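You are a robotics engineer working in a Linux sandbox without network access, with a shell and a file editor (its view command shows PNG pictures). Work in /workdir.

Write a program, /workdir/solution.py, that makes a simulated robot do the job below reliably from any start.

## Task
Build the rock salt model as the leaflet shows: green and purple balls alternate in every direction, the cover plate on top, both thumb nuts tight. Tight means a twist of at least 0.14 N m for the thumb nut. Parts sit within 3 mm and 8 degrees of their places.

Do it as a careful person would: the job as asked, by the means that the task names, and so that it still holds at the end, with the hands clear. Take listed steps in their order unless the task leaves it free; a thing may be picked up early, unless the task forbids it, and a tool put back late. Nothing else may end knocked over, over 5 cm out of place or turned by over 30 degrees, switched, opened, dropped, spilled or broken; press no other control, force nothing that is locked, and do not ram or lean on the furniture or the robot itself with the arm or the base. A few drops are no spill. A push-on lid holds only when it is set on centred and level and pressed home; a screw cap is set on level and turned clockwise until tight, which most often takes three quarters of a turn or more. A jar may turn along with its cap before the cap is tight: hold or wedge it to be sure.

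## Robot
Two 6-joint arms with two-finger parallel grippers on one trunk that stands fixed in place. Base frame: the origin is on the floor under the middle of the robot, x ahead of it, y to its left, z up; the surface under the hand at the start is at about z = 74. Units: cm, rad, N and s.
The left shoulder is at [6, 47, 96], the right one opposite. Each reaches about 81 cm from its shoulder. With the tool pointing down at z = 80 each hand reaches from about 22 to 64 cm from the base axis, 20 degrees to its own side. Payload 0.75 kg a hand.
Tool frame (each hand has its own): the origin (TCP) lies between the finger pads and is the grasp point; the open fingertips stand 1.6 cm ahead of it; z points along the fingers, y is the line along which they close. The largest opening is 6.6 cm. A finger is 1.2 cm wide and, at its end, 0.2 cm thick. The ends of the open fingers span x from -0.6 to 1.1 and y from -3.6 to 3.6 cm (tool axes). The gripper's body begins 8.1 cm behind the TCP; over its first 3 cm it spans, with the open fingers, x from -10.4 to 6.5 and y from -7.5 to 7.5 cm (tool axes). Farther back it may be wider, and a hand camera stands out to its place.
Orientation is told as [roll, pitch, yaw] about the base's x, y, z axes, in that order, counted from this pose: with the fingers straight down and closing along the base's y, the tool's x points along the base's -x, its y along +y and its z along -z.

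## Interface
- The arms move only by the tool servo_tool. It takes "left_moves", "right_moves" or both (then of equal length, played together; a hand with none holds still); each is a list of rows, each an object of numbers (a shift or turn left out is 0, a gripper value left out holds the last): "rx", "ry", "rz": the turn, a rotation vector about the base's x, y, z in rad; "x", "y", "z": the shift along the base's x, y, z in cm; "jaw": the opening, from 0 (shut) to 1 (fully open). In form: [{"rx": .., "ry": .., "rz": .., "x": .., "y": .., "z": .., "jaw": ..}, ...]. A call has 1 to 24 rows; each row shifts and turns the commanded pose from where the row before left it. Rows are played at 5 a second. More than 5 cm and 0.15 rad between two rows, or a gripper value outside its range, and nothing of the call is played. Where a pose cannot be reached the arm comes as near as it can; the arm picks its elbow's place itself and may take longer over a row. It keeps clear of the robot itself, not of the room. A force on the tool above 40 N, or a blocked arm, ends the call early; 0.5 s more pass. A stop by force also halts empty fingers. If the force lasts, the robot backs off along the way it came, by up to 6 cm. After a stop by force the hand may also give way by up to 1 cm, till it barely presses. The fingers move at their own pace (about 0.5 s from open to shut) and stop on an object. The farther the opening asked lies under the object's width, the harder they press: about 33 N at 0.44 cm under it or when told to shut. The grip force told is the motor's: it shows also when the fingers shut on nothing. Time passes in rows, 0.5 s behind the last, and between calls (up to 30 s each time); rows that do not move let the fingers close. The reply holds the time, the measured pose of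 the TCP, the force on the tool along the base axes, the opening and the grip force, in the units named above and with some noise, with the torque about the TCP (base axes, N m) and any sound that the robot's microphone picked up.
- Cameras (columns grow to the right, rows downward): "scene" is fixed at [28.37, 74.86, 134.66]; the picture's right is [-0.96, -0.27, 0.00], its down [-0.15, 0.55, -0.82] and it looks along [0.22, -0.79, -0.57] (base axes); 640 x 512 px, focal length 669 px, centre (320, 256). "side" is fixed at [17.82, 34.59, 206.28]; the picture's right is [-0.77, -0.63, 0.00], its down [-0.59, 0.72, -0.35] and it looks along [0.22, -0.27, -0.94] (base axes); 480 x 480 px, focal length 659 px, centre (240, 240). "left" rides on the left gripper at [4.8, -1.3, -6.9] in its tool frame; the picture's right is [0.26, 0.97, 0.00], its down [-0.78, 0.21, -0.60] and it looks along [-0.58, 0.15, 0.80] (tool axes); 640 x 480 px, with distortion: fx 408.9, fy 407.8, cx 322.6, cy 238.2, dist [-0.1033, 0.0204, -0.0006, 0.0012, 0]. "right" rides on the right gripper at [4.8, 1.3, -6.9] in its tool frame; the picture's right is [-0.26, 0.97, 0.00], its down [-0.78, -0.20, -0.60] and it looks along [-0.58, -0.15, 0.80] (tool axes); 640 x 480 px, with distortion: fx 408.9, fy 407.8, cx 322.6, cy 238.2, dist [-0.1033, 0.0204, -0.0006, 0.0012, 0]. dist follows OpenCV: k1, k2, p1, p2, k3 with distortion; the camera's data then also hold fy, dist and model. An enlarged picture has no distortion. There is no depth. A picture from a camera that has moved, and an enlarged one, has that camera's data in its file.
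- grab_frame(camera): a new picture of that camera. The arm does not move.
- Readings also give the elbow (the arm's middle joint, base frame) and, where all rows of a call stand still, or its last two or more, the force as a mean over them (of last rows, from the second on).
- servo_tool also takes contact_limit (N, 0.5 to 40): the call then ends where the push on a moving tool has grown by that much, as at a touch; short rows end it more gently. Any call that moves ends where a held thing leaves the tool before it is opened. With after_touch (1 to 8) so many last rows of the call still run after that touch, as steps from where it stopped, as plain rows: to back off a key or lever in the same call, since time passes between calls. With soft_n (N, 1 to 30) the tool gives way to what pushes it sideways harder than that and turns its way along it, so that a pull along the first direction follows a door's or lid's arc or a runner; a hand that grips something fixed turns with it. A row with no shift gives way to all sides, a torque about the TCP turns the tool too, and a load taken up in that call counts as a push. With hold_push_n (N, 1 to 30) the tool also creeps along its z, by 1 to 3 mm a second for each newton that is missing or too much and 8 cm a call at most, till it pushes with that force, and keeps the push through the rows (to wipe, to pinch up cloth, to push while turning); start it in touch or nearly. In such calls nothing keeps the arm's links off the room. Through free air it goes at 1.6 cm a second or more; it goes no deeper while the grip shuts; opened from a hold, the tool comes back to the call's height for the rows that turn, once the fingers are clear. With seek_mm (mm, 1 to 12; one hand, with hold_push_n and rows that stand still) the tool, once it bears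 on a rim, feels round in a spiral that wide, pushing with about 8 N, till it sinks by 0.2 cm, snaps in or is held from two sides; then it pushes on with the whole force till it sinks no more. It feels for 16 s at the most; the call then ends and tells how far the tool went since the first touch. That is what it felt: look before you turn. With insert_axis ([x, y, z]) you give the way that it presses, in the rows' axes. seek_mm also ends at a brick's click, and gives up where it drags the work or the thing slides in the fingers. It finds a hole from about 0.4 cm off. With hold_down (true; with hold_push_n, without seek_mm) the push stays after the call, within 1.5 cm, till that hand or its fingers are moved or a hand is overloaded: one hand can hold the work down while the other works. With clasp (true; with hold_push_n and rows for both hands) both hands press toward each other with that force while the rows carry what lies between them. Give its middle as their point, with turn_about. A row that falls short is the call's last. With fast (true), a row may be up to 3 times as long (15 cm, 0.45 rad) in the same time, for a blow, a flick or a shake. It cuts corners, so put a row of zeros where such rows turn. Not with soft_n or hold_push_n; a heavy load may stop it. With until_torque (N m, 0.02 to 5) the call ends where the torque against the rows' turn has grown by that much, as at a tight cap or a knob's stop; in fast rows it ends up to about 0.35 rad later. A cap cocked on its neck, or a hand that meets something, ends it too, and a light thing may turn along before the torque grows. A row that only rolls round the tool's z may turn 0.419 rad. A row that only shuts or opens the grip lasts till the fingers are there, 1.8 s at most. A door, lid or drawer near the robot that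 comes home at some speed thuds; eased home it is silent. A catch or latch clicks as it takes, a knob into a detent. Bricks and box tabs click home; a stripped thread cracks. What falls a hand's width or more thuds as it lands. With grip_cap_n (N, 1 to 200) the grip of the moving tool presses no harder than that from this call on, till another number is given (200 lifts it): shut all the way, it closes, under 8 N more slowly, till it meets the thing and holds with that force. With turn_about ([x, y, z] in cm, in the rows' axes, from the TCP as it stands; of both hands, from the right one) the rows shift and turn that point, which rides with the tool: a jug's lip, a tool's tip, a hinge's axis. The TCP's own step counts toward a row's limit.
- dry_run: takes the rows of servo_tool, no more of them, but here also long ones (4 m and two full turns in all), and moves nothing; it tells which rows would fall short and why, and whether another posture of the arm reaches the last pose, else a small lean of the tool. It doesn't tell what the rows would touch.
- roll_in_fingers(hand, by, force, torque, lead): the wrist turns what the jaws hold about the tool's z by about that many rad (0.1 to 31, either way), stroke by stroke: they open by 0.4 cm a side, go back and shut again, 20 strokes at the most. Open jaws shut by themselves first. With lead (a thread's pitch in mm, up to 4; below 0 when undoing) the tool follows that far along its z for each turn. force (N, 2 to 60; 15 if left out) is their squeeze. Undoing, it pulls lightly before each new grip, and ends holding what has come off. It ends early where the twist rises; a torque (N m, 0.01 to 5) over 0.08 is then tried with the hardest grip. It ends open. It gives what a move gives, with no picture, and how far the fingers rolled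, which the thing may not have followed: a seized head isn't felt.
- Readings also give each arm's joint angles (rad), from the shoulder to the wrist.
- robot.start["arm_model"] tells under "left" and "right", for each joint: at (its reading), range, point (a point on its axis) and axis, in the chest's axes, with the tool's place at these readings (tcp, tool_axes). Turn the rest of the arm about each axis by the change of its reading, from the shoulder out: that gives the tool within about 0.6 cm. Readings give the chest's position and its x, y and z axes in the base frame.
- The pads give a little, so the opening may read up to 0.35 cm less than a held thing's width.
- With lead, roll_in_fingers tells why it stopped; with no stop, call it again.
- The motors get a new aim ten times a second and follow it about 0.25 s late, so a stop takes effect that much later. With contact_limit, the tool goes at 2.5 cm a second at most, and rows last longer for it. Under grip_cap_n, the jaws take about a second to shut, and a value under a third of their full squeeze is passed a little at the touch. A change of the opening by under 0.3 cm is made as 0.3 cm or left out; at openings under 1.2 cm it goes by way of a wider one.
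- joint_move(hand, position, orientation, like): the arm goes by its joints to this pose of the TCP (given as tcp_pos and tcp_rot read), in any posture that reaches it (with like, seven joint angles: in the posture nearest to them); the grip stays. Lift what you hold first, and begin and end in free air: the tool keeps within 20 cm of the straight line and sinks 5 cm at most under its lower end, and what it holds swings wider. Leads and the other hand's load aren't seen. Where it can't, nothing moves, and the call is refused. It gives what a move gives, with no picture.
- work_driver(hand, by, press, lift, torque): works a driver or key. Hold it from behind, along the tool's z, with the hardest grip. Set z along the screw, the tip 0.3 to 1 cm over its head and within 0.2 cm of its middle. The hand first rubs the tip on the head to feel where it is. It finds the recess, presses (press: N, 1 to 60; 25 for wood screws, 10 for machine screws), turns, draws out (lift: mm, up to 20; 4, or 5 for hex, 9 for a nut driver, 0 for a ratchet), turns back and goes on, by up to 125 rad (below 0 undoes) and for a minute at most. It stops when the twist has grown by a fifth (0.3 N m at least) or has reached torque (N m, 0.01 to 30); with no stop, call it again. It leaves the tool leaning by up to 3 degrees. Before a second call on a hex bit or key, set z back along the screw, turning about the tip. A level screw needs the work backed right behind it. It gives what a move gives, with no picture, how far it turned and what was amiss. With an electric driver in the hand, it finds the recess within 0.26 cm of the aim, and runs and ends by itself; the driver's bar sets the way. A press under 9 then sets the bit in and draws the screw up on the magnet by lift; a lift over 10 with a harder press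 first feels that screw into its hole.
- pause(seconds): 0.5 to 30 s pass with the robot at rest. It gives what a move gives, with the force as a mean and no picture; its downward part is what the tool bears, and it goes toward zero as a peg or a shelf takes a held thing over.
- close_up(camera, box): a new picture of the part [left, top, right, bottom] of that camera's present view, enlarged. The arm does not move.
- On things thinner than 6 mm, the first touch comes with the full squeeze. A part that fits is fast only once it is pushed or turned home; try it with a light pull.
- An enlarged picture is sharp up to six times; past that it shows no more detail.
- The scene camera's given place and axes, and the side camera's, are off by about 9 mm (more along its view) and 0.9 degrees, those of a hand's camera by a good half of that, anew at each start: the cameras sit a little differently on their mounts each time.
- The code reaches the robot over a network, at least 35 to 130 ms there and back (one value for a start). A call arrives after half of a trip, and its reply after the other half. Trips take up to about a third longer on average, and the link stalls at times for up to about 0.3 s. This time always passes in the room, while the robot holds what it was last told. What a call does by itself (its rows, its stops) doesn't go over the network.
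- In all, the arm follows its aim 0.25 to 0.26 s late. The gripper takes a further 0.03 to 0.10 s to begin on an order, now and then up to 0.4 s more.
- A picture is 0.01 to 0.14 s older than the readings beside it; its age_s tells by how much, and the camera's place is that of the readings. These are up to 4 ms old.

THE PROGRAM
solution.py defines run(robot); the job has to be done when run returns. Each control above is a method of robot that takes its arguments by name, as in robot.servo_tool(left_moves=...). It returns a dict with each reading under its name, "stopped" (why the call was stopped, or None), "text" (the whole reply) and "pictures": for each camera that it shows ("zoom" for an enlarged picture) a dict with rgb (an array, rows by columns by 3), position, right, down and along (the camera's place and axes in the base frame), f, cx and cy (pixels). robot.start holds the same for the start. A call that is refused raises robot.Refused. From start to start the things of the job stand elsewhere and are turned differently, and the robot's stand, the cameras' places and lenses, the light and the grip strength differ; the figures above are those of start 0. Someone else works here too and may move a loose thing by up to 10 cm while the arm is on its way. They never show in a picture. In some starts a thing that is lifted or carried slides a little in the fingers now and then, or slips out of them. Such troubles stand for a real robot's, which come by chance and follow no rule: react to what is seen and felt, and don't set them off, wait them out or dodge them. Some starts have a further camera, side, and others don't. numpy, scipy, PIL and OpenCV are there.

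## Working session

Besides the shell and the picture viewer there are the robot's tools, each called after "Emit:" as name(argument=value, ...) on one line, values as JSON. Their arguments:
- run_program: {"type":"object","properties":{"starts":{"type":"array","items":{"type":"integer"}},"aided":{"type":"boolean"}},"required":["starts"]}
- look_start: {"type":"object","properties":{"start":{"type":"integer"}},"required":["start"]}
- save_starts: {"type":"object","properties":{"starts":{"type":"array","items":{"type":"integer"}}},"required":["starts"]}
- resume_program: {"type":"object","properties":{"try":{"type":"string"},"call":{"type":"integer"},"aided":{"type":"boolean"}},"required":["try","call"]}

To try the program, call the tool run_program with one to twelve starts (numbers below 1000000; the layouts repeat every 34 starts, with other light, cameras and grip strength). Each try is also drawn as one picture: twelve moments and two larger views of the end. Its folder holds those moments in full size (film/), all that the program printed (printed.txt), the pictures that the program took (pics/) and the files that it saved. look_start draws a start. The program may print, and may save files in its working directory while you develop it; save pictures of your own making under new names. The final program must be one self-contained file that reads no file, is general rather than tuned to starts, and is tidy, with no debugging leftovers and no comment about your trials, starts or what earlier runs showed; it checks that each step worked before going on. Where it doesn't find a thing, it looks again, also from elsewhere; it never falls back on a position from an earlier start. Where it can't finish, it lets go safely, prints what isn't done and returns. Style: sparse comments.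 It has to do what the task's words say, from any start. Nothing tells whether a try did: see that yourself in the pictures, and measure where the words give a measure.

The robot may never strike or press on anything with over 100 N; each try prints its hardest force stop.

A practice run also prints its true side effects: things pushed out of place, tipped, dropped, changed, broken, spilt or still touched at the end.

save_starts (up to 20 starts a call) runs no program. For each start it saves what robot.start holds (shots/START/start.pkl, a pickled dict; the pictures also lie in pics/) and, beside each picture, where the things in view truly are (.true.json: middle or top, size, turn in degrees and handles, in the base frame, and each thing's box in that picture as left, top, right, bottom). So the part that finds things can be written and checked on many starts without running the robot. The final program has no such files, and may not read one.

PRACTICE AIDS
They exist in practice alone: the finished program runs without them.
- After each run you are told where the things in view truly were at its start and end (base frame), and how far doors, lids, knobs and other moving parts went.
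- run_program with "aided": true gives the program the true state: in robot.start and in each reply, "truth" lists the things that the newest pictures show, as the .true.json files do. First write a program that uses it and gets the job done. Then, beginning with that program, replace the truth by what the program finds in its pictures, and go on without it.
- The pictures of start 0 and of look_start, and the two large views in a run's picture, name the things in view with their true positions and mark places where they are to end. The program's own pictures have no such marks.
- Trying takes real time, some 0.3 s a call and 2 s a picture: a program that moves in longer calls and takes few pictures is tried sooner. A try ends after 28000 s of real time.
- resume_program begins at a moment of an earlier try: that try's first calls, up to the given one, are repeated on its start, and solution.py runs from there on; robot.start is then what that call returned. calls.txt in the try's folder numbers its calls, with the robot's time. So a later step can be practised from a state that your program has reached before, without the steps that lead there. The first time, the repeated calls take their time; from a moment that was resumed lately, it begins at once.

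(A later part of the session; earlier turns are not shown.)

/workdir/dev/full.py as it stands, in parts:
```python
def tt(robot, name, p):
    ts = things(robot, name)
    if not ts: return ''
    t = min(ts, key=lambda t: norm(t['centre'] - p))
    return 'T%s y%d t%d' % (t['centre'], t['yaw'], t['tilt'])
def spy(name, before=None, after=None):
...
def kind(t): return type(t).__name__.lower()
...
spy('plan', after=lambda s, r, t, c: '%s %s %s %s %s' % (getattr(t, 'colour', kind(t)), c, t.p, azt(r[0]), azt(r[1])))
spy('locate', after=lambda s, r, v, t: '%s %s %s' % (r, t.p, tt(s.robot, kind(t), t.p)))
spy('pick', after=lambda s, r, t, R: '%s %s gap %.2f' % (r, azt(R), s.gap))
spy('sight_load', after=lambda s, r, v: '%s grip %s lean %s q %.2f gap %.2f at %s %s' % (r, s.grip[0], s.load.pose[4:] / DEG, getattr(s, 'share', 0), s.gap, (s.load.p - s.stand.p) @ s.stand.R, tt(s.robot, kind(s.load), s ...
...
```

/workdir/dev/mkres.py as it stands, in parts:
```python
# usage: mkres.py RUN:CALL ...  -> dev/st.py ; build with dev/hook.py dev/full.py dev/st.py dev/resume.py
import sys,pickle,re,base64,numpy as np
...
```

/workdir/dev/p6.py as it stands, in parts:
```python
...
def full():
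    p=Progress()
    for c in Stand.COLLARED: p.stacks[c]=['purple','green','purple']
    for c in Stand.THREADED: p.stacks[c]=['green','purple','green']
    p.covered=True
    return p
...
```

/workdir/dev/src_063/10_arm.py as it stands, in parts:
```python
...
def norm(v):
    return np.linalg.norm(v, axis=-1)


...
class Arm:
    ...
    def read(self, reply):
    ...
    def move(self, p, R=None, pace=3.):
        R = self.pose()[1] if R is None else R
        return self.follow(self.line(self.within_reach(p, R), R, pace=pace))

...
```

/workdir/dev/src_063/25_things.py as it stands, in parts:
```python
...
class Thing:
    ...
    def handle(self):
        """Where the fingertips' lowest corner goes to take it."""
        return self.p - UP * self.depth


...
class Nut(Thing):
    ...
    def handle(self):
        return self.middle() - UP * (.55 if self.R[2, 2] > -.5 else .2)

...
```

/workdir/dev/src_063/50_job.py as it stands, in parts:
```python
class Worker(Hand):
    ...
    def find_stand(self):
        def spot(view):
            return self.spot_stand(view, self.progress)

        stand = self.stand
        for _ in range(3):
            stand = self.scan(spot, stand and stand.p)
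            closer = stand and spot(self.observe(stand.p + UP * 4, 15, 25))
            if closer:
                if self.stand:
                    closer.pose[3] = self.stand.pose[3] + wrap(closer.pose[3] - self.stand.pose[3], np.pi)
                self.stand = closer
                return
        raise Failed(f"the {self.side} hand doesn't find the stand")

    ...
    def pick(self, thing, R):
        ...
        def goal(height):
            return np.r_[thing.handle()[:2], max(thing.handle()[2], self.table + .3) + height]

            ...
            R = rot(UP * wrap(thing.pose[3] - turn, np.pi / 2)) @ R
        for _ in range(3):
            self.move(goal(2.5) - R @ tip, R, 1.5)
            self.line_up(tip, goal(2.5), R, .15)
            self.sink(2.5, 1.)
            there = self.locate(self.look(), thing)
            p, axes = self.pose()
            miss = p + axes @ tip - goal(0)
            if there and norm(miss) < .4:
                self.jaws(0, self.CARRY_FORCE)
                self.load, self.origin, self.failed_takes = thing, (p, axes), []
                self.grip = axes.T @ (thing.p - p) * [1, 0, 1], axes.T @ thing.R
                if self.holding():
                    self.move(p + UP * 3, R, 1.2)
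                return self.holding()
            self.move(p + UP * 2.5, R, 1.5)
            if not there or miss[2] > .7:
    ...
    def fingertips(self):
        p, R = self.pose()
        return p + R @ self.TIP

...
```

View /tmp/chk/703.png

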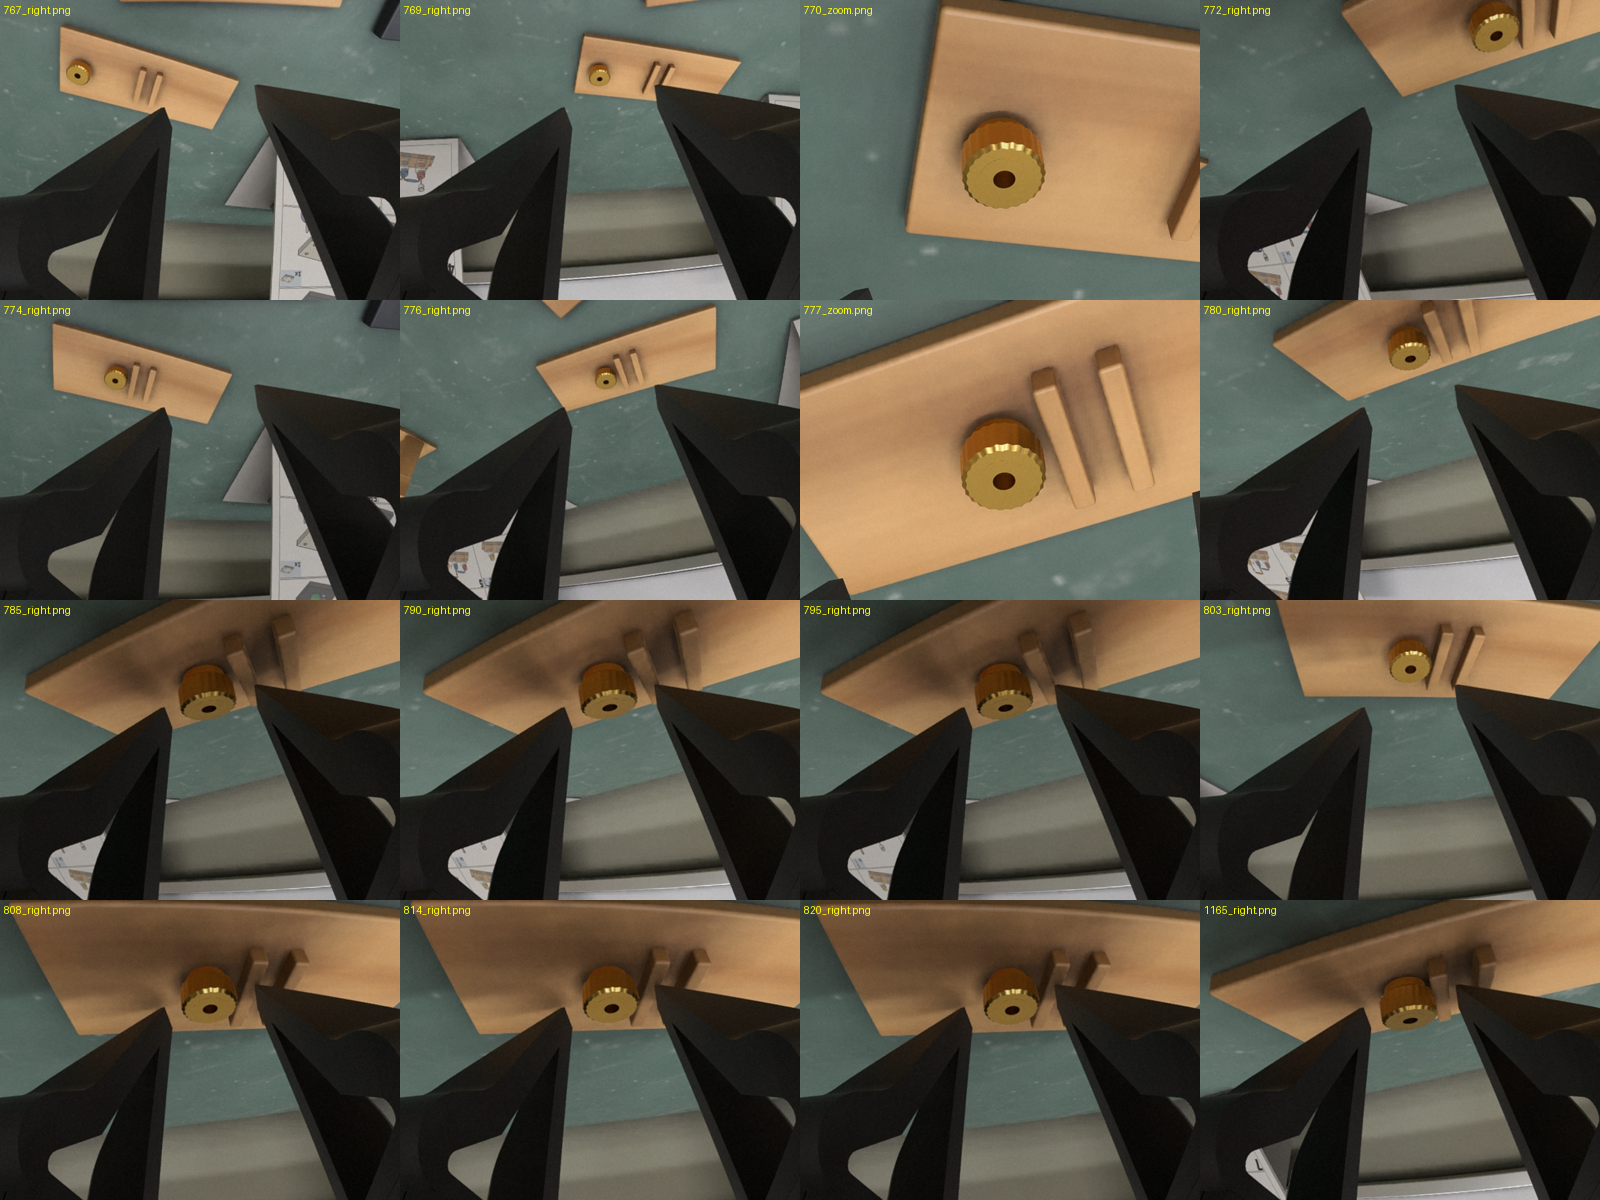

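```bash
cd /workdir && python - <<'E'
p='src/50_job.py'; s=open(p).read()
old='''        for _ in range(3):
            self.move(goal(2.5) - R @ tip, R, 1.5)'''
new='''        # A ledge beside the part may hold a finger up, so after the first try a higher grip will do.
        for allowed in (.4, .7, .7):
            self.move(goal(2.5) - R @ tip, R, 1.5)'''
assert old in s; s=s.replace(old,new)
old='''if there and norm(miss) < .4:'''
new='''if there and norm(miss / [.4, .4, allowed if miss[2] > 0 else .4]) < 1:'''
assert old in s; s=s.replace(old,new)
open(p,'w').write(s)
p='dev/full.py'; s=open(p).read()
s=s.replace("""'%s %s %s' % (r, t.p, tt(s.robot, kind(t), t.p)))
spy('pick'""","""'%s %s %s miss %s F %s' % (r, t.p, tt(s.robot, kind(t), t.p), s.fingertips() - t.handle(), s.force))
spy('pick'""")
open(p,'w').write(s)
E
./build.sh dev/hook.py dev/full.py; cat dev/mkres.py dev/resume.py | head -70; cat dev/e31.py | head -50
```

```text
built 1749 lines
# usage: mkres.py RUN:CALL ...  -> dev/st.py ; build with dev/hook.py dev/full.py dev/st.py dev/resume.py
import sys,pickle,re,base64,numpy as np
out={}
for arg in sys.argv[1:]:
    run,n,*m=arg.split(':');n=int(n)
    d=pickle.load(open(f'/workdir/runs/{run}/shots.pkl','rb'))
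    if 'states' in d:
        st=pickle.loads(d['states'][int(m[0]) if m else n])
        if m:
            for side,h in st['hands'].items():
                for k in ('q','goal','drag','gap'): h.pop(k)
    else:
        log=open(f'/workdir/runs/{run}/log.txt').read().split('\n');hands={}
        log=[l for l in log if (m:=re.match(r'\s*#(\d+)',l)) and int(m.group(1))<=n]
        for side in ('left','right'):
            s=[s for s in d['shots'] if s['side']==side and s['n']<=n][-1]
            l=[x for x in log if side[0]+' sight_stand True' in x][-1]
            p=[float(x) for x in l.split('[')[-1].strip(']\n ').split()]
            hands[side]=dict(cal=s['cal'],table=s['table'],stand=np.r_[p,0,0],balls=[],board=np.array([47,20 if side=='left' else -20,77.]))
        stacks={c:(['green','purple','green'] if c[0]==c[1] else ['purple','green','purple']) for c in [(1,1),(-1,-1),(-1,1),(1,-1)]}
        st=dict(progress=dict(stacks=stacks,covered=True),hands=hands)
    t=float(open(f'/workdir/runs/{run}/calls.txt').read().split('\n')[n-1].split()[1])
    out[t]=dict(st,n=n,start={k:v for k,v in d['start'].items() if k not in('truth','text')},pics={c:d['pics'][c] for c in('left','right')})
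open('/workdir/dev/st.py','w').write('\n\nSAVED = %r\n'%base64.b64encode(pickle.dumps(out)))

import base64
def prepare(hands):
    for h in hands:
        if h.side not in ST['hands']: continue
        st = dict(ST['hands'][h.side]); pose = st.pop('stand'); balls = st.pop('balls')
        h.stand = Stand(pose[:3], pose[3], h.progress); h.balls = [Ball(c, p) for c, p in balls]
        h.read(NOW); h.goal = h.q
        h.__dict__.update(st)
    hands[0].progress.__dict__.update(ST['progress'])
_run2 = run
def run(robot):
    global ST, NOW
    saved = pickle.loads(base64.b64decode(SAVED)); NOW = robot.start
    ST = saved[min(saved, key=lambda t: abs(t - NOW['time_s']))]
    class Shell:
        start = dict(ST['start'], pictures={c: dict(p, rgb=np.zeros((4, 4, 3))) for c, p in ST['pics'].items()})
        def __getattr__(s, name): return getattr(robot, name)
    Tap.first = ST['n']
    _run2(Shell())

Worker.mark = lambda s: None
checkpoint('mark')
def truth_nuts(robot):
    robot.grab_frame(camera='scene')
    return [(t['centre'], t['yaw'], t['tilt']) for t in things(robot, 'nut')]
Worker.tighten = lambda s, c: True
_fasten = fasten
def fasten(hands, corner):
    left, right = hands
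    robot = right.robot
    if not right.progress.tight and not globals().get('ST'):
        rng = np.random.default_rng(int(right.cal[0] * 1e7) % 1000)
        first = right.find_nut([0, 35])
        right.progress.nuts[(1, 1)] = 0; right.nut = lambda c: first
        second = right.find_nut([0, 35])
        del right.nut; right.progress.nuts.clear()
        for i, nut in enumerate([n for n in (first, second) if n]):
            if not right.pick(nut, right.plan(nut, (1, 1))[0]): continue
            p = np.array([[rng.uniform(56, 60), rng.uniform(-14, -8), 0], [rng.uniform(32, 42), rng.uniform(-22, 6), 0]][i]) + UP * (74 + rng.uniform(4, 8))
            if i == 0: R = attitude(right.bearing(p), rng.uniform(25, 45) * DEG) @ rot(UP * rng.choice([-1, 1]) * rng.uniform(90, 130) * DEG); p[2] += 4
            else: R = attitude(right.bearing(p) + rng.uniform(-60, 90) * DEG, rng.uniform(-28, -18) * DEG)
            right.travel(p, R)
            right.jaws(4); right.load = None
            robot.pause(seconds=3)
            right.park()
            log('DROP', right.pose()[0], truth_nuts(robot))
        right.mark()
    _fasten(hands, corner)
    log('DONE', truth_nuts(robot))
```

Emit:
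run_program(starts=[703], aided=true)

```text
start 703: the program ran to its end; ended at 1700 s after 1040 calls; force stops 0; side effects: none; picture: runs/064_start703/film.png
truly, at the start (base frame, cm): sodium ball middle [56.5, -16.9, 76.3], turned -81.0 degrees; sodium ball middle [51.3, -23.8, 76.3], turned -81.0 degrees; chloride ball middle [57.4, -22.8, 77.2], turned -81.0 degrees; chloride ball middle [55.6, -11.0, 77.2], turned -81.0 degrees; sodium ball middle [49.5, -11.9, 76.3], turned -81.0 degrees; sodium ball middle [49.4, 12.5, 76.3], turned -85.0 degrees; chloride ball middle [50.4, -17.8, 77.2], turned -81.0 degrees; chloride ball middle [48.9, 18.5, 77.2], turned -85.0 degrees; sodium ball middle [43.2, 12.0, 76.3], turned -85.0 degrees; sodium ball middle [42.7, 17.9, 76.3], turned -85.0 degrees; chloride ball middle [48.4, 24.4, 77.2], turned -85.0 degrees; chloride ball middle [42.2, 23.9, 77.2], turned -85.0 degrees; cover plate middle [68.2, -23.1, 76.0], turned -100.0 degrees; thumb nut middle [69.3, -16.8, 75.5], turned 80.0 degrees; thumb nut middle [67.1, -29.4, 75.5], turned 80.0 degrees; peg board middle [45.8, 18.2, 75.1], turned -85.0 degrees
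truly, at the end (base frame, cm): sodium ball middle [54.1, 0.8, 83.9], turned -23.0 degrees; sodium ball middle [54.1, 0.8, 77.8], turned -40.0 degrees; chloride ball middle [54.2, 0.8, 80.8], turned -26.0 degrees; chloride ball middle [50.8, 0.3, 83.9], turned -45.0 degrees; sodium ball middle [50.8, 0.3, 80.9], turned -27.0 degrees; sodium ball middle [50.2, 3.5, 83.9], turned -116.0 degrees; chloride ball middle [50.8, 0.3, 77.8], turned -27.0 degrees; chloride ball middle [53.6, 4.1, 83.9], turned -119.0 degrees; sodium ball middle [53.6, 4.2, 80.9], turned -154.0 degrees; sodium ball middle [50.2, 3.5, 77.8], turned -118.0 degrees; chloride ball middle [50.2, 3.5, 80.8], turned -119.0 degrees; chloride ball middle [53.6, 4.1, 77.8], turned -117.0 degrees; cover plate middle [52.1, 2.2, 86.3], turned 10.0 degrees; thumb nut middle [53.6, 4.1, 87.4], turned 69.0 degrees; thumb nut middle [50.8, 0.3, 87.4], turned 91.0 degrees; peg board middle [53.1, -17.6, 75.1], turned -80.0 degrees
The rock salt model is built.
```

```bash
cd /workdir && grep -n -E "locate|pick|plan nut|sight_load" runs/064_start703/log.txt | tail -40; ls runs/064_start703
```

```text
129:  #285 r locate True [ 56.35 -17.    76.33] T[56.4, -17.2, 76.3] y-80 t0 miss [-1.88 -0.05  4.  ] F [0.4 0.6 2.8]
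130:  #289 r locate True [ 56.45 -17.02  76.33] T[56.4, -17.2, 76.3] y-80 t0 miss [-0.36  0.06  0.01] F [1.2 0.1 3.5]
131:  #291 r pick True (0,34) gap 2.25
132:  #293 r sight_load True grip [ 0.19 -0.01  0.91] lean [0.89 1.14] q 0.82 gap 2.25 at [ 2.09 -1.44 13.95] T[53.6, -0.4, 89.5] y-36 t3
134:  #298 r sight_load True grip [ 0.2  -0.01  0.91] lean [-0.01  0.27] q 0.91 gap 2.25 at [ 1.66 -1.69 12.93] T[53.2, -0.7, 88.5] y-36 t1
136:  #300 r sight_load True grip [ 0.2  -0.01  0.9 ] lean [-0.01  0.29] q 0.75 gap 2.25 at [ 1.67 -1.68 11.23] T[53.2, -0.6, 86.9] y-36 t1
142:  #308 l locate True [49.36 20.16 77.11] T[48.5, 19.1, 77.2] y-86 t0 miss [-1.15 -0.46  4.04] F [ 0.5 -1.6  3.6]
143:  #313 l locate True [49.38 20.16 77.11] T[48.5, 19.1, 77.2] y-86 t0 miss [-0.15  0.05  0.01] F [ 2.1 -0.5  3.9]
144:  #315 l pick True (0,29) gap 3.93
145:  #317 l sight_load True grip [0.14 0.02 0.63] lean [-0.26  1.52] q 0.74 gap 3.93 at [ 1.67  1.49 14.71] T[53.1, 2.6, 90.4] y-127 t2
147:  #323 l sight_load True grip [0.14 0.02 0.63] lean [ 0.29 -0.15] q 0.71 gap 3.93 at [ 1.62  1.67 14.66] T[53.1, 2.7, 90.3] y-127 t0
149:  #325 l sight_load True grip [0.14 0.02 0.62] lean [-0.18 -0.38] q 0.70 gap 3.93 at [ 1.61  1.68 13.16] T[53.1, 2.7, 88.8] y-127 t0
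155:  #333 r locate True [ 55.18 -11.1   77.23] T[55.3, -11.2, 77.2] y-81 t0 miss [-1.4  -0.38  4.05] F [1.9 0.9 3.6]
156:  #337 r locate True [ 55.23 -11.08  77.23] T[55.3, -11.2, 77.2] y-81 t0 miss [-0.15  0.04  0.07] F [1.3 0.6 3.2]
157:  #339 r pick True (20,28) gap 3.86
158:  #341 r sight_load True grip [ 0.17 -0.01  0.6 ] lean [0.59 0.36] q 0.79 gap 3.86 at [-1.45 -1.4  15.43] T[50.1, -0.4, 91.1] y-55 t1
160:  #347 r sight_load True grip [ 0.18 -0.01  0.6 ] lean [-0.2   0.05] q 0.85 gap 3.89 at [-1.81 -1.66 14.65] T[49.7, -0.7, 90.3] y-55 t0
162:  #349 r sight_load True grip [ 0.18 -0.01  0.6 ] lean [-0.09 -0.08] q 0.77 gap 3.89 at [-1.7  -1.67 13.08] T[49.8, -0.7, 88.8] y-55 t0
170:  #364 r locate True [ 68.06 -22.9   76.45] T[68.2, -23.1, 76.0] y-100 t0 miss [-2.47  0.2   4.72] F [1.6 2.4 3.6]
171:  #369 r locate True [ 68.12 -22.92  76.46] T[68.2, -23.1, 76.0] y-100 t0 miss [-0.24 -0.02  0.01] F [-8.4 -5.4  5.3]
172:  #371 r pick True (-9,45) gap 5.50
173:  #374 r sight_load True grip [ 0.05 -0.    1.08] lean [-0.04  3.53] q 1.00 gap 5.50 at [ 0.2  -3.99 15.88] T[51.7, -3.0, 91.2] y0 t4
174:  #378 r sight_load True grip [ 0.06 -0.01  1.07] lean [0.27 0.09] q 0.99 gap 5.50 at [-0.07 -0.03 13.42] T[51.5, 0.9, 88.7] y0 t0
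175:  #380 r sight_load True grip [ 0.06 -0.01  1.06] lean [ 0.36 -0.15] q 0.88 gap 5.50 at [-0.08  0.01 11.85] T[51.4, 1.0, 87.1] y0 t0
181:  #390 r plan nut (1, 1) [ 69.15 -16.61  76.27] (9,45) (46,46)
182:  #392 r locate True [ 69.16 -16.59  76.27] T[69.3, -16.8, 75.5] y80 t0 miss [-2.36 -0.66  4.34] F [0.6 0.5 3. ]
183:  #397 r locate True [ 69.15 -16.61  76.26] T[69.3, -16.8, 75.5] y80 t0 miss [-0.14 -0.04  0.04] F [-9.3 -6.9  4.9]
184:  #399 r pick True (9,45) gap 1.95
185:  #402 r sight_load True grip [ 0.01 -0.01  0.97] lean [0.8  1.02] q 0.89 gap 1.95 at [ 1.87  1.7  15.23] T[53.3, 2.7, 90.2] y117 t1
187:  #408 r sight_load True grip [ 0.01 -0.01  0.96] lean [-0.11 -0.8 ] q 0.96 gap 1.95 at [ 1.58  1.74 14.03] T[53.1, 2.7, 89.0] y117 t0
189:  #411 r sight_load True grip [ 0.12 -0.05  1.03] lean [-0.07 -0.36] q 0.98 gap 1.95 at [ 1.71  1.7  13.08] T[53.2, 2.7, 88.0] y117 t1
228:  #708 r plan nut (-1, -1) [ 66.97 -29.22  76.3 ] (-20,28) (46,27)
229:  #710 r locate True [ 67.03 -29.23  76.25] T[67.1, -29.4, 75.5] y80 t0 miss [-1.64  0.34  3.93] F [ 0.6 -0.5  2.6]
230:  #715 r locate True [ 67.08 -29.23  76.25] T[67.1, -29.4, 75.5] y80 t0 miss [-0.07 -0.07  0.14] F [1.2 0.1 2.6]
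231:  #717 r pick True (-20,28) gap 1.97
232:  #720 r sight_load True grip [ 0.34 -0.02  0.8 ] lean [0.44 1.75] q 0.96 gap 1.97 at [-1.38 -1.86 15.12] T[50.0, -0.9, 90.1] y147 t2
236:  #727 r sight_load True grip [ 0.34 -0.01  0.79] lean [0.01 0.69] q 0.89 gap 1.97 at [-1.88 -1.77 14.76] T[50.7, 0.2, 89.7] y147 t1
238:  #739 r sight_load True grip [ 0.34 -0.01  0.79] lean [-0.06 -0.35] q 0.91 gap 1.97 at [-1.75 -1.6  14.23] T[50.7, 0.4, 89.2] y147 t0
240:  #742 r sight_load True grip [ 0.34 -0.01  0.79] lean [ 0.07 -0.44] q 0.92 gap 1.97 at [-1.53 -1.6  13.18] T[50.8, 0.4, 88.2] y147 t1
241:  #745 r sight_load True grip [ 0.34 -0.01  0.78] lean [-0.43  0.13] q 0.92 gap 1.97 at [-1.54 -1.65 12.91] T[50.8, 0.3, 87.9] y147 t0
calls.txt
film
film.png
log.txt
pics
printed.txt
shots.pkl
solution.py
```

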